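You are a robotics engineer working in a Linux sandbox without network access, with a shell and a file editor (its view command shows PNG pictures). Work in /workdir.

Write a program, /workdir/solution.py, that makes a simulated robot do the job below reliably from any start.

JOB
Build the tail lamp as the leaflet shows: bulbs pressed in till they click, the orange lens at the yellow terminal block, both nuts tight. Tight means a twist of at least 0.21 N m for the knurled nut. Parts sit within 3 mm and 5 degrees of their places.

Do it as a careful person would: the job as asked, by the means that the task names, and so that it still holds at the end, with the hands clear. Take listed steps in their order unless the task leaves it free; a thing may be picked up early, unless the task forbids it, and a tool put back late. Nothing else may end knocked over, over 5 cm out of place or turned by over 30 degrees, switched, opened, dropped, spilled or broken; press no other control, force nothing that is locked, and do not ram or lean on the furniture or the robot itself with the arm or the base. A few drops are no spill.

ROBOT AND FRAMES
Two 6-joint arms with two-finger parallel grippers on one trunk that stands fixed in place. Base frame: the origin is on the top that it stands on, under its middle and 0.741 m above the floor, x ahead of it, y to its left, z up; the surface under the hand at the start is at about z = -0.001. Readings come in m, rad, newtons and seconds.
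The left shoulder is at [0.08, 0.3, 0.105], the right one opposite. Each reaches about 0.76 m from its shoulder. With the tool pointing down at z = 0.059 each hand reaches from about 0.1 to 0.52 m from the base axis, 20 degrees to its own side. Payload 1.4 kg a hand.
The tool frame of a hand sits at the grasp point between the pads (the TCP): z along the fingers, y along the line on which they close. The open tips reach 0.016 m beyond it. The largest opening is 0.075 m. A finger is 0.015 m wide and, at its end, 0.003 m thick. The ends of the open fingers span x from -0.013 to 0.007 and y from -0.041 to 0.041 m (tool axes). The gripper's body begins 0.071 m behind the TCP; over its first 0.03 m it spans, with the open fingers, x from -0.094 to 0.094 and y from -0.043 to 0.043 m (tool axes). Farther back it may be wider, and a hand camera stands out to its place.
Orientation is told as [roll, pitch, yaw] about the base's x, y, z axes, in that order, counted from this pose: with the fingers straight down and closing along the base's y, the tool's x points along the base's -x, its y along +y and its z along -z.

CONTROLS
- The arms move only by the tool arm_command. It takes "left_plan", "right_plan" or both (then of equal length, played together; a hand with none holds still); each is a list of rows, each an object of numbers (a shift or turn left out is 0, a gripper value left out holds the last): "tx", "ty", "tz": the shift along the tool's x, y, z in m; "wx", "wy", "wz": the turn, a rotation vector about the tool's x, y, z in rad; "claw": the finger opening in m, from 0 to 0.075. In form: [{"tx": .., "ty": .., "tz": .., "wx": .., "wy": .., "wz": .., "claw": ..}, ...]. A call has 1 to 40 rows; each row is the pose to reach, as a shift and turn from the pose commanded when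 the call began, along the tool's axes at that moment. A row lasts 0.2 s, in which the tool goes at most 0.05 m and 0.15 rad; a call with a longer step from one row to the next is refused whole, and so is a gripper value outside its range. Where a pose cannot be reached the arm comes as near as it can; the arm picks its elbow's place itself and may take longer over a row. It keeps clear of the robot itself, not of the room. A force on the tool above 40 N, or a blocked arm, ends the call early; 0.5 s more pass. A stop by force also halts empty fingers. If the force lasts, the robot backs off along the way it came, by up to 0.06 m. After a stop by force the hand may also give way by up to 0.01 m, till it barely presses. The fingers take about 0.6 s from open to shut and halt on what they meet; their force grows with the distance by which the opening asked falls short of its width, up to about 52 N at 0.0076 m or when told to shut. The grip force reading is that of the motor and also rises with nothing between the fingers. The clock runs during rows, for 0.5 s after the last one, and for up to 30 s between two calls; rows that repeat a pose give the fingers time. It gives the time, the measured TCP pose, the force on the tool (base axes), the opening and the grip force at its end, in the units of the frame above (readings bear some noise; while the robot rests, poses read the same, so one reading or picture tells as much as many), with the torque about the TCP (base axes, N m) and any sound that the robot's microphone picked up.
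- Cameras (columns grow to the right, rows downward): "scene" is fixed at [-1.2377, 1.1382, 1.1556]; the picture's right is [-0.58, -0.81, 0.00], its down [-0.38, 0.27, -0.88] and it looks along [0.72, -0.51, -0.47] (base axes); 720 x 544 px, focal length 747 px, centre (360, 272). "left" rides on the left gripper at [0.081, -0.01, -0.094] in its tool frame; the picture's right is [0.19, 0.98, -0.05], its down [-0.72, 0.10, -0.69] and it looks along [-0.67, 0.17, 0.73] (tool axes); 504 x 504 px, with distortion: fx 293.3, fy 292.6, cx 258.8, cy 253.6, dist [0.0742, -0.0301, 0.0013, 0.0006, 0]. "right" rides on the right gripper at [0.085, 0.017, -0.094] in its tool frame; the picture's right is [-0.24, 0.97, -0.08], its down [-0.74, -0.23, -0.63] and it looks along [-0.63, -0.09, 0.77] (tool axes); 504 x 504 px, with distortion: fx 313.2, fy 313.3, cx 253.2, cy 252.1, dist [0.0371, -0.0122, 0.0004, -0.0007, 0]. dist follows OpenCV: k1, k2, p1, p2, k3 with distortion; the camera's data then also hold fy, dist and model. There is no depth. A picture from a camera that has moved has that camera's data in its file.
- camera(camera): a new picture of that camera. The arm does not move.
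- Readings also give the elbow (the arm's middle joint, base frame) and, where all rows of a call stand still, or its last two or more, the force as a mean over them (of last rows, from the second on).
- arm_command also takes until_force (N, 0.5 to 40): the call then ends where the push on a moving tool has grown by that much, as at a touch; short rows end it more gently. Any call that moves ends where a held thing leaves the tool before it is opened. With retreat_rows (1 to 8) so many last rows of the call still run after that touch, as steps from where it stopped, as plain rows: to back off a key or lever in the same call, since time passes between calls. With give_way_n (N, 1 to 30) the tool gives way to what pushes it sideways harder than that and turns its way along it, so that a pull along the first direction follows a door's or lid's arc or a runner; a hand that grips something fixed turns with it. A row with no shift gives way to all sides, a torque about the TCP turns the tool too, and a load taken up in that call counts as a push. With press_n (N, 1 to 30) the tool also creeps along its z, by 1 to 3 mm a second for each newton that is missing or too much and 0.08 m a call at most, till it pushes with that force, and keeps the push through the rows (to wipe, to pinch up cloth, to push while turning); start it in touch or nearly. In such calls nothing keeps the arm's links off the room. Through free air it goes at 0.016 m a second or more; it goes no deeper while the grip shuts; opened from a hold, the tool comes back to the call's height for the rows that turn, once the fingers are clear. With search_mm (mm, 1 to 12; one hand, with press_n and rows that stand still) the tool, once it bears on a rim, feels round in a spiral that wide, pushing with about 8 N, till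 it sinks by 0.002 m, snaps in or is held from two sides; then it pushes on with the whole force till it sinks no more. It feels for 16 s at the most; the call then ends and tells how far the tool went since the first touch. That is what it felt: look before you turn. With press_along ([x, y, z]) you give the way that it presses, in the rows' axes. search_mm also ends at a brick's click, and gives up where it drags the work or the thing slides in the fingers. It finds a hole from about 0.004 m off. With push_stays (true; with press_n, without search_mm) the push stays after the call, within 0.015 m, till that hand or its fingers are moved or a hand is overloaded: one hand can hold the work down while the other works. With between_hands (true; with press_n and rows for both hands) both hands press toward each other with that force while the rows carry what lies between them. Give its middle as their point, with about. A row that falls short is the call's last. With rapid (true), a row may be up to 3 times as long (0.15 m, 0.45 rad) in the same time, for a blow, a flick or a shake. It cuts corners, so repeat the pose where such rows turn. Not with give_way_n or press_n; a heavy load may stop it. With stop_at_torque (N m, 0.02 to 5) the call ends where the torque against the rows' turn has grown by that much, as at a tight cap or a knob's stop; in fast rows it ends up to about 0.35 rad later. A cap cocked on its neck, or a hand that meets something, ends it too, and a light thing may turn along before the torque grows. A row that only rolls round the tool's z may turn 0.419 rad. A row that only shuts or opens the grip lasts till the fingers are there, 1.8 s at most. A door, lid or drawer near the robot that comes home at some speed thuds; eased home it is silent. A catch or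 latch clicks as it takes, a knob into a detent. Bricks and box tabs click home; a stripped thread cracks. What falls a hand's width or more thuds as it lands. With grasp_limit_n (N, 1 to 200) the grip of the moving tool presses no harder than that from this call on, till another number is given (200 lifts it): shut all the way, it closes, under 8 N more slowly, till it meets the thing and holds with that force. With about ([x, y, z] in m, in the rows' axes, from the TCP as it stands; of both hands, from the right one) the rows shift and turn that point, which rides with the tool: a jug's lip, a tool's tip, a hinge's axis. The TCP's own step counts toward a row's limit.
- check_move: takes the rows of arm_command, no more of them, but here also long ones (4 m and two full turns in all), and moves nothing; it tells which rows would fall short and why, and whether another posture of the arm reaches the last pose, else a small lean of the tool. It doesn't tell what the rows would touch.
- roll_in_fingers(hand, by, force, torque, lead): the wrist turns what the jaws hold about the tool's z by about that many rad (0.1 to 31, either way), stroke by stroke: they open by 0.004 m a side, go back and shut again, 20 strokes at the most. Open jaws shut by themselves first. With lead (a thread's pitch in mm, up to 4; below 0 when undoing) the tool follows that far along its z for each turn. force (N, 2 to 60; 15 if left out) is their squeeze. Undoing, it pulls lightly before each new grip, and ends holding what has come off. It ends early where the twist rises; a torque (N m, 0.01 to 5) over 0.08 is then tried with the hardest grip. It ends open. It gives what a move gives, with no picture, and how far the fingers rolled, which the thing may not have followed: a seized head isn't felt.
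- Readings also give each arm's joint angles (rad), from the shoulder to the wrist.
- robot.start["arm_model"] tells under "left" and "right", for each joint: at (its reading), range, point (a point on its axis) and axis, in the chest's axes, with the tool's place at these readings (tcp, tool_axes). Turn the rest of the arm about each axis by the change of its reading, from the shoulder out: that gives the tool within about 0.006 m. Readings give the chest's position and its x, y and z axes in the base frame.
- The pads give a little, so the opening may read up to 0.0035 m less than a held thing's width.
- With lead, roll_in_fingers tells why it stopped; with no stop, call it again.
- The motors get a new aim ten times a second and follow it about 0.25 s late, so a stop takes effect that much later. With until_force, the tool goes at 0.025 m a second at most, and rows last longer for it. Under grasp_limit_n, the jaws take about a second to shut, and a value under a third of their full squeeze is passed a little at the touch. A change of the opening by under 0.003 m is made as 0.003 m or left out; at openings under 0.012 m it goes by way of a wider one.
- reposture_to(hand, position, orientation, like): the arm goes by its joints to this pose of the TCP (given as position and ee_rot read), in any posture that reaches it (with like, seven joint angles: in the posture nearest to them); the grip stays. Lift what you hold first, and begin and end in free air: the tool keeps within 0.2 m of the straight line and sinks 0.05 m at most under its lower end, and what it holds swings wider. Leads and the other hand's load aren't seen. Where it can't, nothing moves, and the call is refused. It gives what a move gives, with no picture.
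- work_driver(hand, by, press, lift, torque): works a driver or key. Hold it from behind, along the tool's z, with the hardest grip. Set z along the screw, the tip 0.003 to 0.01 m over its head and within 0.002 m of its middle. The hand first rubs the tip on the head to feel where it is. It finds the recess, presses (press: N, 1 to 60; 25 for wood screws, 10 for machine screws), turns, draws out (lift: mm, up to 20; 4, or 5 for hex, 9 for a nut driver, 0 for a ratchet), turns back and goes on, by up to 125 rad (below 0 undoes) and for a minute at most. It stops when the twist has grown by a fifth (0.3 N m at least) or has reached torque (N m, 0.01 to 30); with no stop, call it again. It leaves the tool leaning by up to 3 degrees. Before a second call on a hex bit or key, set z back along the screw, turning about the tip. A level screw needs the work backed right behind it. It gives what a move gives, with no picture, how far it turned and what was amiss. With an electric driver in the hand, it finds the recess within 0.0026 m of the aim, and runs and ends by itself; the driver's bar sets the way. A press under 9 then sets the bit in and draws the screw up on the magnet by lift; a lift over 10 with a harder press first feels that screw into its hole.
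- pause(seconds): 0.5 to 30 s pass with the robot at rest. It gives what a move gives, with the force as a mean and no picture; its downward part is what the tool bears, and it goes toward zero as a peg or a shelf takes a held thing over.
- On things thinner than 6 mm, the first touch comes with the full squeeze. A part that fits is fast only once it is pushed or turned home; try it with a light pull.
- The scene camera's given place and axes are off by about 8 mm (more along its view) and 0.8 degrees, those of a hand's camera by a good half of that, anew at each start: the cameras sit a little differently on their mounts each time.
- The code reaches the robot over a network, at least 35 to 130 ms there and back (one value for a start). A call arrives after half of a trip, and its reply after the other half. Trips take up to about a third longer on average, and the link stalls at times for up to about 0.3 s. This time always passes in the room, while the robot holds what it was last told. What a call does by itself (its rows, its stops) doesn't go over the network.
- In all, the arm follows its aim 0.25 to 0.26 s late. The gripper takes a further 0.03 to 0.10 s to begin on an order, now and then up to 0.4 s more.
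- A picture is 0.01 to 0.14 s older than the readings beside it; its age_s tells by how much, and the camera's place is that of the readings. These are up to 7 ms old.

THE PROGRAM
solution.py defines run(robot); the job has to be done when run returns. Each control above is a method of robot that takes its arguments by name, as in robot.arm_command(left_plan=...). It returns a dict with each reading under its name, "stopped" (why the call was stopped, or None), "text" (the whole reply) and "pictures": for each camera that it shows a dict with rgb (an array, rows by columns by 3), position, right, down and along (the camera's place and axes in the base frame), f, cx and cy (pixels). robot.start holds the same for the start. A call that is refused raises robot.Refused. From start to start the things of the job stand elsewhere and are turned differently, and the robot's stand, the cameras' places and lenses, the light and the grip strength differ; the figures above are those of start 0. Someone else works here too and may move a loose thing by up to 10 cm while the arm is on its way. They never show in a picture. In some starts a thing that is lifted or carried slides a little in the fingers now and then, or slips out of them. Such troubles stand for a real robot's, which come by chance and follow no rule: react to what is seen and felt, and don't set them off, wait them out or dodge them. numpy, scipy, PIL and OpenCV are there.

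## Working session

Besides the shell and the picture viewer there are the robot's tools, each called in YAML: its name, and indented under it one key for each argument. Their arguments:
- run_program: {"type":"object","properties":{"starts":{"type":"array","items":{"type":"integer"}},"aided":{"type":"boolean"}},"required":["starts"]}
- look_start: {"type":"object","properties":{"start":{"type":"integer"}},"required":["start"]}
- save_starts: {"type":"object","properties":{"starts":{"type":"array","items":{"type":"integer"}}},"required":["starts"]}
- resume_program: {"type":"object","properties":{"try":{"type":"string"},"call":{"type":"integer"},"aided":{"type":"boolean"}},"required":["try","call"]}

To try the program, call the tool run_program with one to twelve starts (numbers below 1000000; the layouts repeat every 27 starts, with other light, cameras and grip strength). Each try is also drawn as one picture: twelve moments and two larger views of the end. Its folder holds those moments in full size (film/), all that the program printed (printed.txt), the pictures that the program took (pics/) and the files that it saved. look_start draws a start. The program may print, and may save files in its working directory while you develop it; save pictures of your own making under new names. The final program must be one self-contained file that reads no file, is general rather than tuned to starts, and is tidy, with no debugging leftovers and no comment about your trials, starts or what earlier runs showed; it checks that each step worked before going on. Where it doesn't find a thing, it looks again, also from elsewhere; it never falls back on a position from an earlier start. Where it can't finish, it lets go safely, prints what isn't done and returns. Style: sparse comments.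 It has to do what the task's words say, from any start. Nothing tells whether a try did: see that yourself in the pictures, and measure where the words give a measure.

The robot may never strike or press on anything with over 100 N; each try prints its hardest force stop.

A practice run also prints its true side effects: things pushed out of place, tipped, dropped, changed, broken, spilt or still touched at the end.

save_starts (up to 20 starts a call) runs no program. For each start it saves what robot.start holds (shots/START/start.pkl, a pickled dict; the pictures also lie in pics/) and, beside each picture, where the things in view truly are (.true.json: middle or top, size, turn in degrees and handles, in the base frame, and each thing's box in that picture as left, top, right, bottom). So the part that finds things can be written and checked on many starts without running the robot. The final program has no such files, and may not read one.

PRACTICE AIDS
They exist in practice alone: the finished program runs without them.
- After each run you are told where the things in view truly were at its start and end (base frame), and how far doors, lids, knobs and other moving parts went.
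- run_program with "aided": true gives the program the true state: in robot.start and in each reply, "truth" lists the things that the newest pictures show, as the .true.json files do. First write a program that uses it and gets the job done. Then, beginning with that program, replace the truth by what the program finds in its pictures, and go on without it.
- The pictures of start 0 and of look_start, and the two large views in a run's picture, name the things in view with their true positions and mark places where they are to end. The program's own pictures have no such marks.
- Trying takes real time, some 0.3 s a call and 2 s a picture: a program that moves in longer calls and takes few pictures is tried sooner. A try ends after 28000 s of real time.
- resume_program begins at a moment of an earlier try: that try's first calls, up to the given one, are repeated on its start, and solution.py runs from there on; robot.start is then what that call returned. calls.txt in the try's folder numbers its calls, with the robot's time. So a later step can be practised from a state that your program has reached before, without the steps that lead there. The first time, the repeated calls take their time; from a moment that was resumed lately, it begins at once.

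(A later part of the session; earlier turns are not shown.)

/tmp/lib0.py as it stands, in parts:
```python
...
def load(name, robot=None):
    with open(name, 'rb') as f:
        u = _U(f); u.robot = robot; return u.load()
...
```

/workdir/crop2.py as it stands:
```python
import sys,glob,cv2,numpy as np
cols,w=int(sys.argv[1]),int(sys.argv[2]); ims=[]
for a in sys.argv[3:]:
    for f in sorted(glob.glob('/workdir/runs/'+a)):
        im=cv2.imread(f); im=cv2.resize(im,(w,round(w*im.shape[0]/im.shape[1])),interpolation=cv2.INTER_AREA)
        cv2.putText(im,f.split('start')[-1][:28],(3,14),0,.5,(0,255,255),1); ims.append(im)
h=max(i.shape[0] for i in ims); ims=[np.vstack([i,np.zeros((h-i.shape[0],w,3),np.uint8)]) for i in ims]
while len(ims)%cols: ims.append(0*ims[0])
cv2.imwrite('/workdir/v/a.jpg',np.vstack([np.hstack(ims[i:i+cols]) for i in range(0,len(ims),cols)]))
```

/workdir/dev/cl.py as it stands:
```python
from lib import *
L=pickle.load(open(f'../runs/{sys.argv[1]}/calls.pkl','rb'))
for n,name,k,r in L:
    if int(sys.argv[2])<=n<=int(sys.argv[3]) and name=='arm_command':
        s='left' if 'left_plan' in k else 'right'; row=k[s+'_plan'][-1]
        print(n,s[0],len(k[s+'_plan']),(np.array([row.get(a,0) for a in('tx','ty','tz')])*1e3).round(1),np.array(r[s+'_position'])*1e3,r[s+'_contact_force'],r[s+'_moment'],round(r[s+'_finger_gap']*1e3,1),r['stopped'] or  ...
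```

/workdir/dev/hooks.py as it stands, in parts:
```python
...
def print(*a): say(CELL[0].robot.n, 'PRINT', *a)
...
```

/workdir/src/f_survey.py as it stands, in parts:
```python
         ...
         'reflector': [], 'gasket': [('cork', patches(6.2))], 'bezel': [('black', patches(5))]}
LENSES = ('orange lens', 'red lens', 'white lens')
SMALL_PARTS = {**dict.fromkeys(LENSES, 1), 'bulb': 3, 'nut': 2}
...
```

```bash
cd /workdir/dev && python3 cl.py 041_start186 176 216 q | sed 's/  */ /g' | cut -c1-170; echo; python3 cl.py 041_start186 628 640 | sed 's/  */ /g'; python3 cl.py 041_start186 658 672 | sed 's/  */ /g';  python3 cl.py 041_start186 765 782 | sed 's/  */ /g'; cd ..; python3 crop2.py 1 1400 '041_start186/o0633_obs*' '041_start186/o0640_ver*'
```

```text
176 l 6 [-11.7 2.3 20.7] [364.7 425.1 21.2] [-0.1, -0.6, 0.6] [-0.02, 0.06, -0.02] 38.0 [-0.73 0.77 0. 1.49 1.35 1.03 0.74]
177 l 2 [0. 0. 0.] [364.5 424.6 20.5] [-0.7, -0.6, 1.9] [0.01, 0.0, 0.0] 22.0 [-0.73 0.77 0. 1.5 1.35 1.03 0.74]
178 l 6 [ 18.6 -3.2 -23.9] [364.8 424.3 39.2] [-0.9, 0.2, -2.9] [0.06, -0.05, 0.01] 22.0 [-0.73 0.74 0. 1.47 1.41 1.03 0.74]
179 l 5 [ 12.8 -0.7 -15.6] [365.3 424.7 59.1] [-0.2, -0.1, -2.7] [0.05, -0.04, -0.01] 22.0 [-0.73 0.72 0. 1.43 1.48 1.03 0.74]
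184 l 24 [178. 131. 105.6] [242.3 215.3 92.7] [2.1, -0.4, 1.7] [-0.06, 0.05, -0.02] 22.0 [ 0.7 -0.53 0. 2.38 0.89 2.01 0.49]
187 r 19 [ 29.6 349.1 49.2] [236.2 87.9 87.4] [0.5, 0.3, 2.1] [-0.08, 0.01, -0.02] 74.9 [ 0.91 0.09 0. 2.44 -0.42 1.2 1.39]
192 l 6 [11.6 -4.7 14.6] [241. 213.9 74.8] [2.1, 0.0, 0.4] [0.0, 0.06, -0.05] 22.0 [ 0.74 -0.58 0. 2.49 0.78 2.05 0.52]
193 l 6 [10.4 -2.4 13. ] [241.3 213. 60.4] [0.1, 0.8, 1.9] [-0.01, 0.01, -0.01] 22.0 [ 0.74 -0.57 0. 2.55 0.71 2.06 0.53]
194 l 3 [24.1 2.8 0.6] [240. 212.5 58.4] [1.4, -2.1, 6.4] [-0.08, -0.06, -0.01] 22.0 [ 0.74 -0.57 0. 2.56 0.71 2.05 0.53]
195 l 3 [9. 0.2 1.6] [239.3 211.4 57.7] [1.5, -0.8, 10.2] [-0.04, 0.0, -0.06] 22.0 [ 0.75 -0.57 0. 2.56 0.71 2.05 0.54]
196 l 3 [18.3 1.8 2. ] [237.9 211.8 55.9] [2.2, -1.1, 12.3] [-0.04, -0.08, 0.03] 22.0 [ 0.74 -0.57 0. 2.56 0.71 2.04 0.54]
197 l 3 [18.6 3. 2.4] [236.4 211.8 54.1] [0.1, -0.8, 19.4] [0.05, -0.18, 0.02] 22.0 [ 0.74 -0.57 0. 2.57 0.71 2.03 0.54]
198 l 3 [18.8 2.8 2.6] [234. 211.9 51.5] [-1.2, -0.9, 22.4] [0.03, -0.21, 0.03] 22.0 [ 0.74 -0.57 0. 2.57 0.71 2.02 0.54]
199 l 3 [15.3 2.2 2.7] [232.9 210.8 50.6] [-1.6, 3.2, 27.3] [-0.11, -0.19, -0.06] 22.0 [ 0.74 -0.58 0. 2.58 0.71 2.01 0.55]
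200 l 3 [14.3 2.5 2. ] [232.3 209.9 50.4] [0.9, 0.0, 29.7] [-0.05, -0.15, -0.05] 22.0 [ 0.74 -0.58 0. 2.58 0.71 2.01 0.55]
202 l 1 [-0.6 -0.4 -0.2] [232.3 209.7 50.4] [0.6, 0.1, 30.2] [-0.12, -0.15, -0.05] 22.0 [ 0.74 -0.58 0. 2.58 0.71 2.01 0.55]
203 l 8 [-25. 5.5 -34.8] [233.4 210.7 51. ] [1.2, -0.5, 26.0] [0.0, -0.27, 0.05] 22.0 [ 0.74 -0.57 0. 2.57 0.71 2.01 0.55]
206 r 22 [-146.9 -102.7 -306.3] [ 299.4 -252.3 131.2] [1.8, 1.1, -0.3] [0.03, -0.04, -0.03] 74.9 [0.18 0.13 0. 1.68 1.41 1.56 0.08]
208 l 15 [-124.3 241.2 77.4] [244.9 215.2 58.1] [-0.3, -0.6, 8.1] [0.04, 0.08, -0.04] 21.7 stopped in row 4 (left hand): the force on the tool passed its limit at 48 N (t
209 l 1 [0. 0. 0.] [245. 215.2 58.3] [-0.4, 0.2, 6.7] [0.05, 0.09, 0.0] 21.7 [ 0.59 -0.49 0. 2.48 0.75 1.89 0.48]
210 l 8 [-21.9 4.4 -37.7] [241.7 218.8 90.2] [0.6, -0.4, -2.5] [-0.04, -0.04, -0.02] 21.7 [ 0.58 -0.51 0. 2.36 0.91 1.88 0.48]
212 l 15 [-111.6 226.5 93.5] [387.3 438.1 78.8] [-1.5, -1.3, -1.3] [-0.06, 0.02, -0.03] 21.3 [-0.26 0.01 0. 2.09 0.48 1.93 0.21]
213 l 4 [21.9 -4.9 22.1] [388.8 439.5 53.6] [-0.3, -0.4, 1.8] [0.0, 0.07, 0.01] 21.3 [-0.26 0.04 0. 2.16 0.36 1.93 0.21]
214 l 6 [ 8.4 -4.4 10.7] [389.1 439.3 44.3] [-0.7, -0.6, 5.3] [-0.07, 0.15, 0.0] 21.3 [-0.26 0.05 0. 2.19 0.33 1.93 0.21]
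215 l 2 [-6.9 0.8 -6.6] [389.5 438.9 44.8] [-2.2, 0.7, 0.9] [-0.04, 0.05, -0.02] 21.3 [-0.26 0.05 0. 2.18 0.33 1.93 0.21]
216 l 2 [0. 0. 0.] [389.4 439. 45. ] [-1.1, 0.3, -1.1] [-0.01, 0.05, 0.01] 32.3 [-0.26 0.05 0. 2.18 0.33 1.93 0.21]

629 r 7 [13.5 -3.6 30.8] [262.8 123.5 77.1] [3.8, 4.3, 1.9] [0.05, 0.04, -0.03] 57.0 
630 r 7 [ 8.8 -3.1 17.5] [262.9 123.1 67.3] [1.5, 3.3, 2.2] [0.06, 0.09, -0.05] 57.0 
634 r 7 [ 8.6 0.7 20.7] [262.3 123.4 65.6] [1.7, -1.9, 6.0] [0.15, 0.2, 0.01] 57.0 
635 r 3 [-10. 1.4 -21.6] [262.5 123.1 66.5] [-2.5, -3.9, -3.1] [0.0, -0.02, 0.05] 57.0 
636 r 2 [0. 0. 0.] [263.9 126. 70.7] [-0.9, -3.3, -0.9] [-0.06, 0.0, 0.02] 66.9 
637 r 6 [-14.5 -1.7 -30.5] [268. 130.2 105.8] [-3.4, -5.5, -4.5] [0.04, -0.07, -0.01] 66.9 
659 r 4 [10.4 -3.4 8. ] [265.9 123.5 78.4] [4.1, 5.6, 1.0] [-0.06, -0.04, -0.01] 66.9 
660 r 1 [ 0.3 0.2 -3.8] [265.4 120.7 80. ] [1.3, 2.7, -0.1] [0.02, 0.01, -0.05] 66.9 
661 r 1 [-2.9 2.9 0.5] [263.2 122.1 81. ] [-1.0, -0.1, -1.6] [-0.04, -0.08, -0.04] 66.9 
662 r 1 [ 2. -2.2 -1.8] [264.9 121.8 84.6] [3.9, 5.1, 0.4] [-0.01, 0.1, -0.03] 66.9 
663 r 6 [ 8.5 -5.7 18.9] [264.9 122.9 66.8] [2.1, 3.5, 0.8] [-0.03, 0.01, -0.01] 66.9 
664 r 1 [ 5.8 -2.1 5.6] [265. 121.3 63.1] [1.4, 2.4, -0.2] [0.0, 0.04, -0.05] 66.9 
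665 r 2 [0. 0. 0.] [266. 121.5 63.1] [0.0, 0.8, 1.0] [0.09, -0.09, -0.04] 56.6 
666 r 6 [0.8 0.4 7.7] [263. 122.1 61.3] [-0.1, -3.4, 2.2] [0.25, 0.11, 0.12] 57.0 
667 r 2 [-3.8 0.5 -5.8] [262.7 122.1 61.7] [0.2, 0.1, 1.5] [0.09, 0.05, 0.06] 57.0 
668 r 2 [0. 0. 0.] [262.7 122.1 61.7] [0.4, -0.7, 0.0] [-0.03, 0.04, 0.0] 66.9 
669 r 6 [-17.7 2.1 -34.9] [265.4 123.6 90.8] [-0.5, 0.4, -1.6] [0.05, -0.01, -0.01] 66.9 
767 r 4 [10. -2.7 7.7] [266.2 123.5 80.9] [5.8, 6.9, 1.7] [-0.05, 0.05, -0.04] 66.9 
768 r 1 [ 0.1 2.8 -1.2] [264.9 122.8 81.4] [0.6, 1.8, 0.0] [0.0, -0.07, -0.05] 66.9 
769 r 5 [ 8.5 -7.3 16. ] [265.6 123.4 65.1] [3.7, 2.8, 0.4] [-0.03, 0.06, 0.04] 66.9 
770 r 1 [4.2 0.4 5.7] [265.2 122.4 63.1] [2.9, 4.9, 1.3] [-0.16, 0.01, -0.08] 66.9 
771 r 1 [-1.6 0.1 -1.6] [263.8 123. 63.3] [-2.5, -2.5, -1.1] [0.03, -0.04, -0.05] 66.9 
772 r 1 [-1.3 -3.5 -2.8] [265.2 123.3 64.5] [1.9, 2.5, -0.3] [0.01, 0.03, 0.08] 66.9 
773 r 1 [3.1 0.7 1.2] [265.9 122.8 64.1] [-2.5, -3.3, 0.2] [0.09, -0.07, 0.01] 66.9 
774 r 1 [1.5 3.5 2.4] [265.1 120.4 62.2] [4.6, 6.4, 1.6] [-0.09, -0.1, 0.0] 66.9 
775 r 2 [0. 0. 0.] [264.1 120.2 60.6] [1.1, 1.6, 0.8] [-0.02, -0.18, 0.0] 57.4 
776 r 6 [ 4.6 -4.9 7.1] [263.7 119.7 59.1] [3.2, 0.9, 3.9] [0.12, 0.13, 0.02] 57.0 
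777 r 2 [-4.1 0.3 -6.1] [263.4 119.9 59.4] [0.2, -0.4, 1.2] [0.17, 0.04, 0.0] 57.0 
778 r 2 [0. 0. 0.] [263.6 120.4 59.3] [1.3, 0.4, 0.7] [-0.02, 0.04, 0.02] 66.9 
779 r 6 [-18.2 2.1 -34.4] [265.7 121.5 89. ] [-0.7, -0.8, -1.5] [0.06, -0.01, -0.01] 66.9 
```

View /workdir/v/a.jpg

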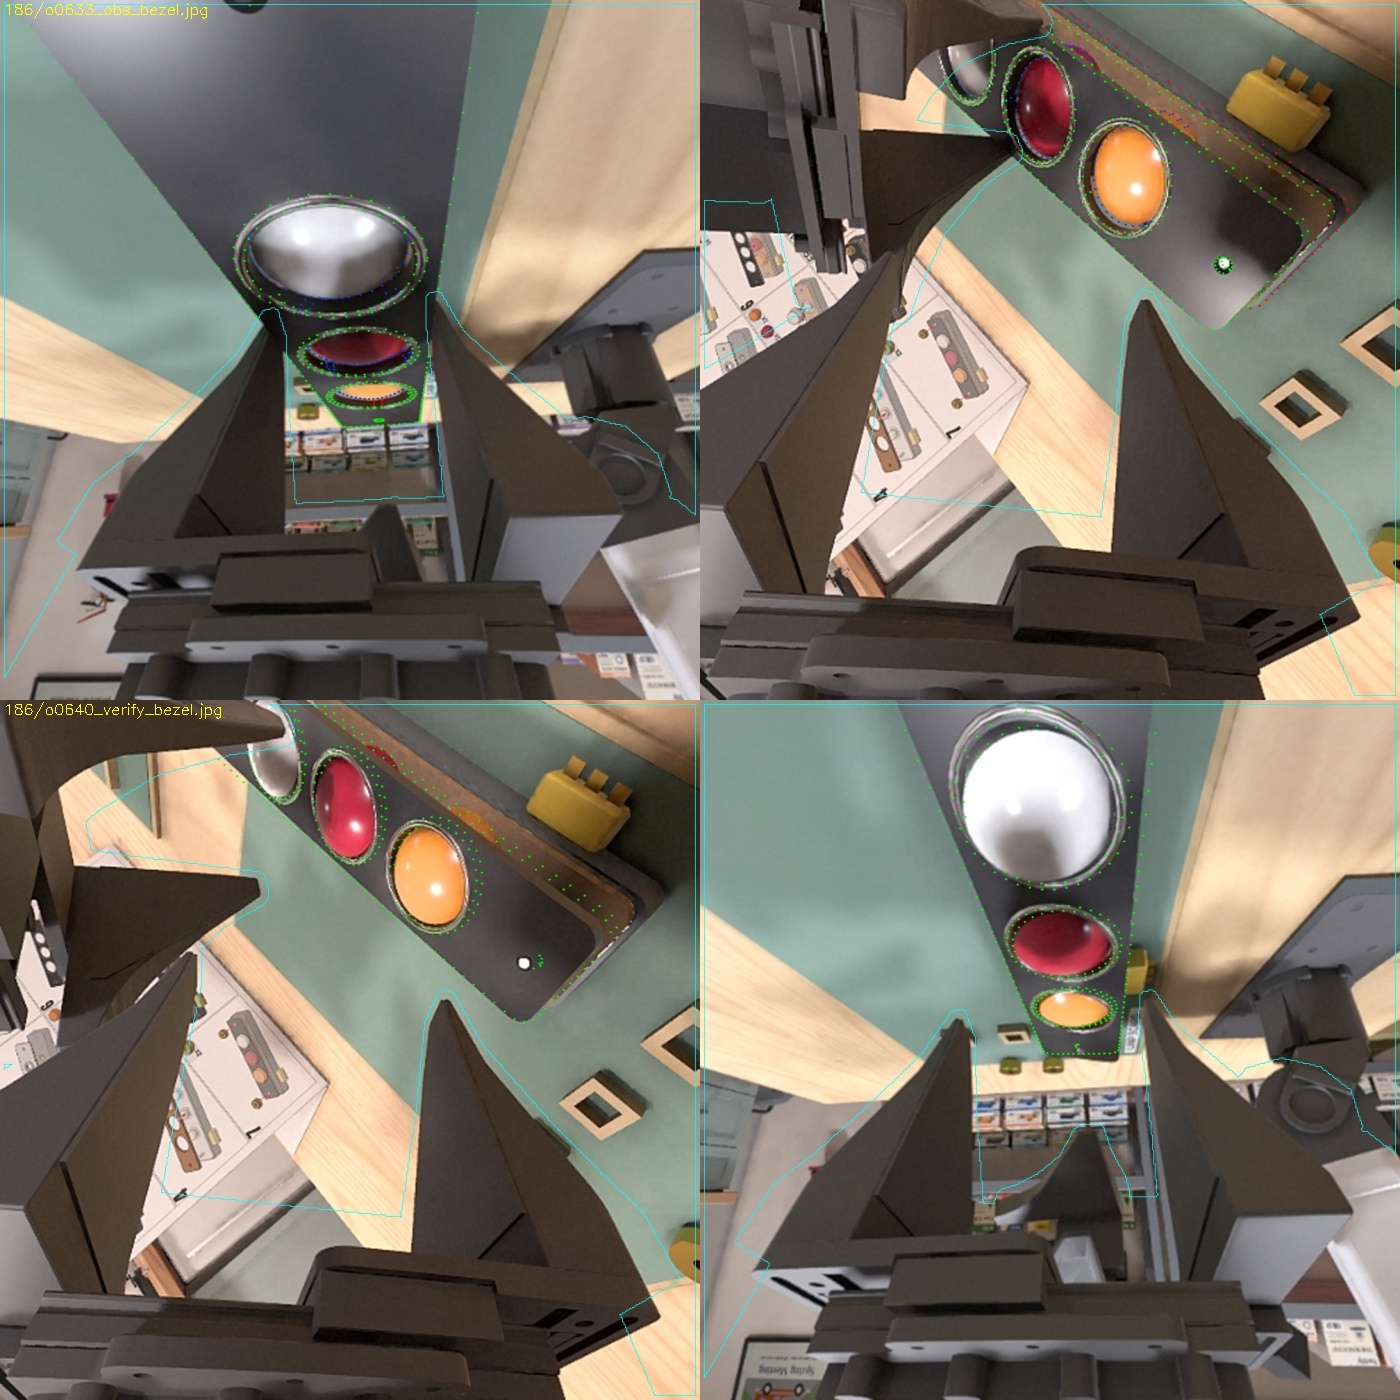

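```bash
cd /workdir && grep "red lens" runs/041_start194/log.txt | sed 's/  */ /g; s/trim.*grip/grip/; s/ H .*//; s/red lens //; s/yaw [-0-9.]* //' | cut -c1-150 | awk 'NR<34 || NR>58'; cd dev; python3 - <<'EOF'
import pickle,glob,numpy as np
for f in sorted(glob.glob('../runs/0[34][891]_start1??/calls.pkl')):
    L=pickle.load(open(f,'rb')); o=[]
    for i,(n,name,k,r) in enumerate(L):
        if 'snap' in str(r.get('heard')) or 'click' in str(r.get('heard')):
            s='left' if 'left_plan' in k else 'right'; o.append(f"{L[i-1][3][s+'_contact_force'][2]:.0f}-{r[s+'_contact_force'][2]:.0f}")
    print(f[-13:-10],*o,end=' | ')
L=pickle.load(open('../runs/041_start186/calls.pkl','rb'))
print([r['text'] for n,_,_,r in L if n==200][0][-420:])
EOF
```

```text
119 SEARCH [array([477.6 , 258.94, 21.31])] [0.75 0.19] cpu 19
401 STEP 0.0 cpu 60
403 GRASP left [477.6 258.94 21.31] [-0. 0.01 1. ] cost 1.6 tilt -10.0 gap 57
 track grasp 0.15 credit 0.03 [ -2.09 9.54 -0.58 -31.78 -8.48 13.96]
408 PRINT Setback: the is no longer where it was seen.
411 STEP 0.0 cpu 60
419 SEARCH [array([424.33, 217.16, 20.41])] [0.7 0.14 0.02] cpu 61
419 GRASP left [424.33 217.16 20.41] [ 0.01 -0. 1. ] cost 1.5 tilt -10.0 gap 57
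 track grasp 0.74 credit 0.74 [ 0.39 0.36 -0.46 -5.79 -11.69 0.2 ]
444 observe [-1.61 0.98 65.51] ax [ 0.17 -1.04] sup [ 0.75 73. 0.27 84. 0.43 40. 0.46 82. ] grip [ 1.37 0.41 30.51] [-0.43 8.76 -1.21]
449 observe [-0.91 -1.72 31.92] ax [0.88 0.38] sup [ 0.73 66. 0.4 67. 0.44 41. 0.47 82. ] grip [ 1.77 0.36 30.23] [-0.4 9.4 -1.28]
453 observe [ 0.56 -0.66 47.37] ax [0.19 0.32] sup [ 0.78 73. 0.43 79. 0.4 41. 0.47 82. ] grip [ 1.81 0.27 30.15] [-0.35 9.5 -1.32]
458 observe [ 1.39 0.8 30.29] ax [4.39 2.27] sup [ 0.74 73. 0.41 41. 0.41 39. 0.47 83. ] grip [ 2.92 0.36 30.4 ] [-0.04 14.82 -1.45]
 track verify 0.73 credit 0.73 [ -0.48 -0.73 3.14 108.36 -19.39 -1.39]
465 VERIFY 0.73 [-1.04 -0.21 31.81] ax [ 6.27 -0.54] yaw 25.73
465 PRINT Setback: the does not sit in its place.
465 STEP 0.0 cpu 66
478 SEARCH [array([290.12, 137.54, 52.28])] [0.71 0.7 0.69] cpu 67
478 GRASP left [290.12 137.54 52.28] [-0.01 -0.12 0.99] cost 2.0 tilt -10.0 gap 57
 track grasp 0.83 credit 0.83 [ 0.3 -0.47 -0.65 10.31 1.4 0.76]
497 observe [-0.15 -0.7 65.23] ax [ 0.28 -0.29] sup [ 0.73 72. 0.44 76. 0.29 34. 0.66 66. ] grip [ 1.06 0.52 29.62] [-0.82 8.88 -0.02]
502 observe [-0.12 -1.09 32.39] ax [0.34 0.23] sup [ 0.66 64. 0.38 60. 0.31 28. 0.68 66. ] grip [ 1.23 0.52 29.43] [-0.67 9.14 -0.12]
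506 observe [-0.38 0.6 48.31] ax [0.59 0.2 ] sup [ 0.72 72. 0.41 70. 0.31 31. 0.7 66. ] grip [ 1.5 0.33 29.3 ] [-0.78 9.53 -0.15]
511 observe [ 0.94 -0.23 32.42] ax [0.05 0.41] sup [ 0.66 68. 0.41 59. 0.35 30. 0.71 66. ] grip [ 1.37 0.32 29.39] [-0.29 9.7 -0.25]
515 observe [ 0.3 0.57 47.11] ax [ 0.32 -0.22] sup [ 0.74 73. 0.43 74. 0.32 34. 0.73 66. ] grip [ 1.56 0.37 29.3 ] [-0.69 9.89 -0.26]
520 observe [-0.47 -0.54 32.64] ax [-0.43 1.3 ] sup [ 0.72 65. 0.52 57. 0.35 30. 0.79 66. ] grip [ 1.45 -0.19 29.23] [ 0.59 9.89 -2.47]
524 observe [-0.16 0.88 48.83] ax [ 0.1 -1.13] sup [ 0.72 72. 0.42 74. 0.42 36. 0.71 66. ] grip [ 1.54 0.28 29.38] [-0.49 10.07 -1.94]
529 observe [ 0.88 0.52 32.52] ax [-0.27 -0.21] sup [ 0.76 68. 0.41 59. 0.46 31. 0.73 66. ] grip [ 1.33 0.25 29.35] [-0.44 9.84 -1.99]
533 observe [-0.36 0.16 49.16] ax [0.71 0.61] sup [ 0.72 72. 0.42 72. 0.46 35. 0.73 66. ] grip [ 2.04 0.15 28.92] [ 0. 10.69 1.19]
538 observe [ 0.54 -0.37 32.61] ax [-0.99 -0.05] sup [ 0.67 64. 0.42 61. 0.31 31. 0.76 66. ] grip [ 1.28 -0. 29.37] [0.4 9.79 2.44]
542 observe [-1.93 1.77 49.14] ax [ 0.89 -0.96] sup [ 0.72 72. 0.44 73. 0.41 35. 0.72 66. ] grip [ 1.71 0.44 29.2 ] [-0.7 10.44 1.69]
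547 observe [-1.02 -1.09 32.85] ax [0.13 0.13] sup [ 0.67 63. 0.42 59. 0.37 31. 0.73 66. ] grip [ 1.7 0.51 29.05] [-0.5 10.38 3.77]
551 observe [-0.41 0.3 47.36] ax [ 0.29 -0.08] sup [ 0.81 72. 0.48 73. 0.33 35. 0.67 66. ] grip [ 1.6 0.54 29.26] [-0.84 10.45 1.61]
686 observe [-1.49 -0.52 31.91] ax [ 0.57 -0.12] sup [ 0.68 67. 0.34 58. 0.4 26. 0.8 29. ] grip [ 1.04 0.33 30.03] [-0.25 5.16 -0.03]
690 observe [-0.02 1.26 48.19] ax [0.6 0.29] sup [ 0.82 71. 0.34 77. 0.43 26. 0.77 31. ] grip [ 1.22 0.07 29.78] [ 0.04 5.24 -0.05]
 track check_hold 0.64 credit 0.64 [ 0.39 -0.17 -0.28 31.62 4.7 -0.16]
695 observe [ 0.65 0.02 31.45] ax [1.71 0.62] sup [ 0.64 67. 0.33 59. 0.45 27. 0.84 28. ] grip [ 1.44 0.35 30.04] [ 0.01 7.08 -0.04]
 track verify 0.70 credit 0.70 [-0.49 -0.48 3.25 47.1 -5.4 0.4 ]
702 VERIFY 0.70 [-0.11 -0.56 31.83] ax [ 2.71 -0.06] yaw 16.42
702 PRINT Setback: the does not sit in its place.
702 STEP 0.0 cpu 94
713 SEARCH [array([289.73, 137.53, 52.33])] [0.73 0.73 0.73] cpu 95
713 GRASP left [289.73 137.53 52.33] [-0.02 -0.12 0.99] cost 2.0 tilt -10.0 gap 56
 track grasp 0.79 credit 0.79 [ 0.55 -0.26 -0.67 8.43 5.15 1.91]
733 observe [-0.03 -0.34 65.46] ax [ 0.43 -0.35] sup [ 0.73 75. 0.27 84. 0.34 34. 0.51 89. ] grip [ 2.14 0.61 31.44] [-0.59 9.26 1.86]
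738 observe [-0.44 -0.77 31.46] ax [1.23 0.86] sup [ 0.65 68. 0.41 62. 0.43 30. 0.5 89. ] grip [ 2.65 0.46 31.64] [ 0.09 10.59 2.21]
 track verify 0.43 credit 0.43 [-0.23 -0.22 2.49 59.16 -1.05 0.94]
745 VERIFY 0.43 [-0.92 -0.37 31.03] ax [3.38 0.26] yaw 15.12
745 PRINT Setback: the does not sit in its place.
745 STEP 0.0 cpu 98
756 SEARCH [array([290.5 , 138.38, 52.6 ])] [0.72 0.71 0.71] cpu 99
756 GRASP left [290.5 138.38 52.6 ] [ 0.07 -0.16 0.98] cost 2.1 tilt -15.0 gap 56
 track grasp 0.76 credit 0.76 [ 0.8 -0.42 -0.39 14.29 -12.52 5.68]
778 observe [ 0.67 -0.55 65.25] ax [-0.26 0.08] sup [ 0.74 82. 0.31 83. 0.24 36. 0.67 74. ] grip [ 4.48 -0.03 29.33] [ 1.03 14.19 0.3 ]
783 observe [-1.37 -1.99 33.73] ax [0.17 0.97] sup [ 0.7 76. 0.64 68. 0.38 39. 0.74 62. ] grip [ 5.46 -0.41 28.04] [ 1.59 14.53 0.22]
787 observe [-1.85 0.78 48.81] ax [ 1.27 -0.05] sup [ 0.68 85. 0.64 77. 0.42 39. 0.72 72. ] grip [ 6.01 -0.35 27.56] [ 0.99 15.51 0.28]
792 observe [ 2.64 1.95 32.47] ax [-0.71 -2.12] sup [ 0.72 82. 0.34 65. 0.26 36. 0.71 65. ] grip [ 4.13 0.36 29.28] [-0.53 13.93 -0.69]
796 observe [ 0.05 1.12 48.41] ax [0.01 0.07] sup [ 0.8 82. 0.31 86. 0.5 39. 0.74 73. ] grip [ 4.18 0.46 29.21] [-0.41 13.87 -0.72]
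801 observe [-0.62 -1.05 32.75] ax [0.31 0.41] sup [ 0.75 75. 0.28 65. 0.49 38. 0.77 62. ] grip [ 4.58 0.15 28.86] [-0.1 14.52 -0.76]
805 observe [-0.65 0.61 50.25] ax [0.39 0.12] sup [ 0.74 85. 0.5 78. 0.31 38. 0.74 73. ] grip [ 5.56 0.01 27.66] [-0.01 14.98 -0.77]
810 observe [-0.48 -0.45 32.35] ax [5.92 2.74] sup [ 0.72 85. 0.69 61. 0.36 36. 0.74 65. ] grip [ 7.65 -0.16 26.41] [-0.6 21.82 -3.62]
814 observe [-0.64 -0.33 47.46] ax [ 0.6 -0.23] sup [ 0.75 89. 0.63 79. 0.31 36. 0.72 74. ] grip [ 7.86 0.2 26.27] [-1.18 22.07 -3.47]
819 observe [ 0.36 -0.21 30.23] ax [3.02 1.3 ] sup [ 0.78 71. 0.68 34. 0.41 37. 0.76 63. ] grip [ 8.6 0.04 25.76] [-1.39 25.61 -3.42]
 track verify 0.82 credit 0.82 [ 0.17 -0.16 -0.08 10.38 -0.15 2.49]
826 VERIFY 0.82 [ 0.5 0.38 28.42] ax [0.6 0.05] yaw 28.61
165 10-14 15-18 11-15 | 166 11-14 9-14 15-20 | 167 10-12 14-19 9-17 | 168 14-18 10-14 14-19 | 169 14-17 9-13 10-14 | 170 11-13 8-15 | 171 10-14 13-18 | 172 14-21 10-14 15-18 | 173 15-19 8-15 10-12 | 174 10-15 14-18 9-12 | 175 14-19 15-18 11-15 | 176 11-13 14-17 13-18 | 177 9-14 16-19 11-14 | 178 15-18 13-17 14-19 | 179 13-18 11-14 10-14 | 180 14-20 14-19 14-17 | 181 14-18 10-15 10-13 | 183 15-19 10-16 10-14 | 184 10-14 10-14 14-20 | 185 14-19 11-13 11-15 | 186 14-18 14-19 13-18 | 193 10-16 17-20 15-20 | 194 14-19 14-19 11-14 | 196 10-14 15-18 14-19 | 198 14-18 14-19 9-15 | , 0.023, -0.255]
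right_contact_force: [0.4, 0.2, 2.1]
right_moment: [-0.09, -0.02, 0.0]
right_finger_gap: 0.0749
right_grip_force: 0.0
right_joint angles: [0.908, 0.089, 0.0, 2.435, -0.419, 1.203, 1.388]
right_elbow: [0.087, -0.2661, 0.3679]
left joints allow a turn about the tool's z of: [0.0, -0.349]
chest position: [-0.0001, 0.0, 0.1051]
chest axes: [[1.0, 0.0, 0.0002], [0.0, 1.0, 0.0002], [-0.0002, -0.0002, 1.0]]
```

```bash
cd /workdir && cat dev/pecks.py; cd dev; python3 pecks.py 041 2>&1 | cut -c1-250 | tail -30
```

```text
import re,glob,sys,numpy as np
np.set_printoptions(precision=2,suppress=True,linewidth=200)
RIM={'reflector':56,'gasket':56,'lens':35,'bezel':59,'nut':56}
S={}
for run in sys.argv[1:]:
  for f in sorted(glob.glob(f'../runs/{run}_start*/log.txt')):
    seq=[]; last=0
    for l in open(f):
        m=re.match(r'(\d+) observe (?:\w+ )?(\w+) \[(.*?)\] ax \[(.*?)\] yaw (\S+)',l)
        if m:
            n=int(m[1]); p=np.array(m[3].split(),float); ax=np.array(m[4].split(),float)
            if m[2] in RIM and n-last==4: seq.append(np.r_[p,ax,(float(m[5])+90)%180-90]); kind=m[2]
            last=n
        elif 'STEP' in l or l.startswith('cpu'):
            if seq: A=np.array(seq); A[:,0]-=x; S.setdefault(kind,[]).append((f[-11:-8],A))
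            seq=[]
            if 'STEP' in l: x=float(l.split('cpu')[0].split()[-1])
for k,v in S.items():
    print(k,[len(a) for _,a in v])
    P=np.array([np.r_[a[i,:2],a[i+1,:2]] for _,a in v for i in range(len(a)-2)])
    if len(P)>3: print('  n',len(P),'rms',np.sqrt((P**2).mean(0)),'corr',(P[:,:2]*P[:,2:]).sum(0)/(P[:,:2]**2).sum(0))
    for s,a in v:
        if len(a)>3: print('  ',s,' '.join(f'({r[0]:.1f} {r[1]:.1f} {r[2]:.0f}|{r[3]:.0f} {r[4]:.0f})' for r in a[:7]))
reflector [1, 1, 1, 3, 1, 4, 2, 1]
   196 (0.1 0.7 79|-0 0) (-2.1 -1.6 69|0 0) (-1.4 -1.4 71|0 -0) (-1.1 -1.3 72|0 -0)
lens [1, 1, 1, 1, 1, 2, 2, 1, 3, 1, 1, 15, 1, 4, 2, 3, 1, 1, 3, 1, 4, 1]
  n 20 rms [0.91 0.84 0.89 0.91] corr [0.35 0.47]
   194 (-0.4 0.6 48|1 0) (0.3 0.6 47|0 -0) (-0.2 0.9 49|0 -1) (-0.4 0.2 49|1 1) (-1.9 1.8 49|1 -1) (-0.4 0.3 47|0 -0) (-1.4 1.5 48|1 -1)
   194 (-1.9 0.8 49|1 -0) (0.1 1.1 48|0 0) (-0.7 0.6 50|0 0) (-0.6 -0.3 47|1 -0)
   201 (-0.6 -0.7 48|0 0) (0.6 -0.4 49|-0 0) (0.6 -0.3 48|-0 -0) (-0.6 1.1 48|0 -1)
bezel [1, 1, 1, 1, 1, 1, 2]
nut [1, 1, 2, 2, 1, 3, 1, 1]
gasket [1, 1, 1, 1, 1, 2, 2]
```

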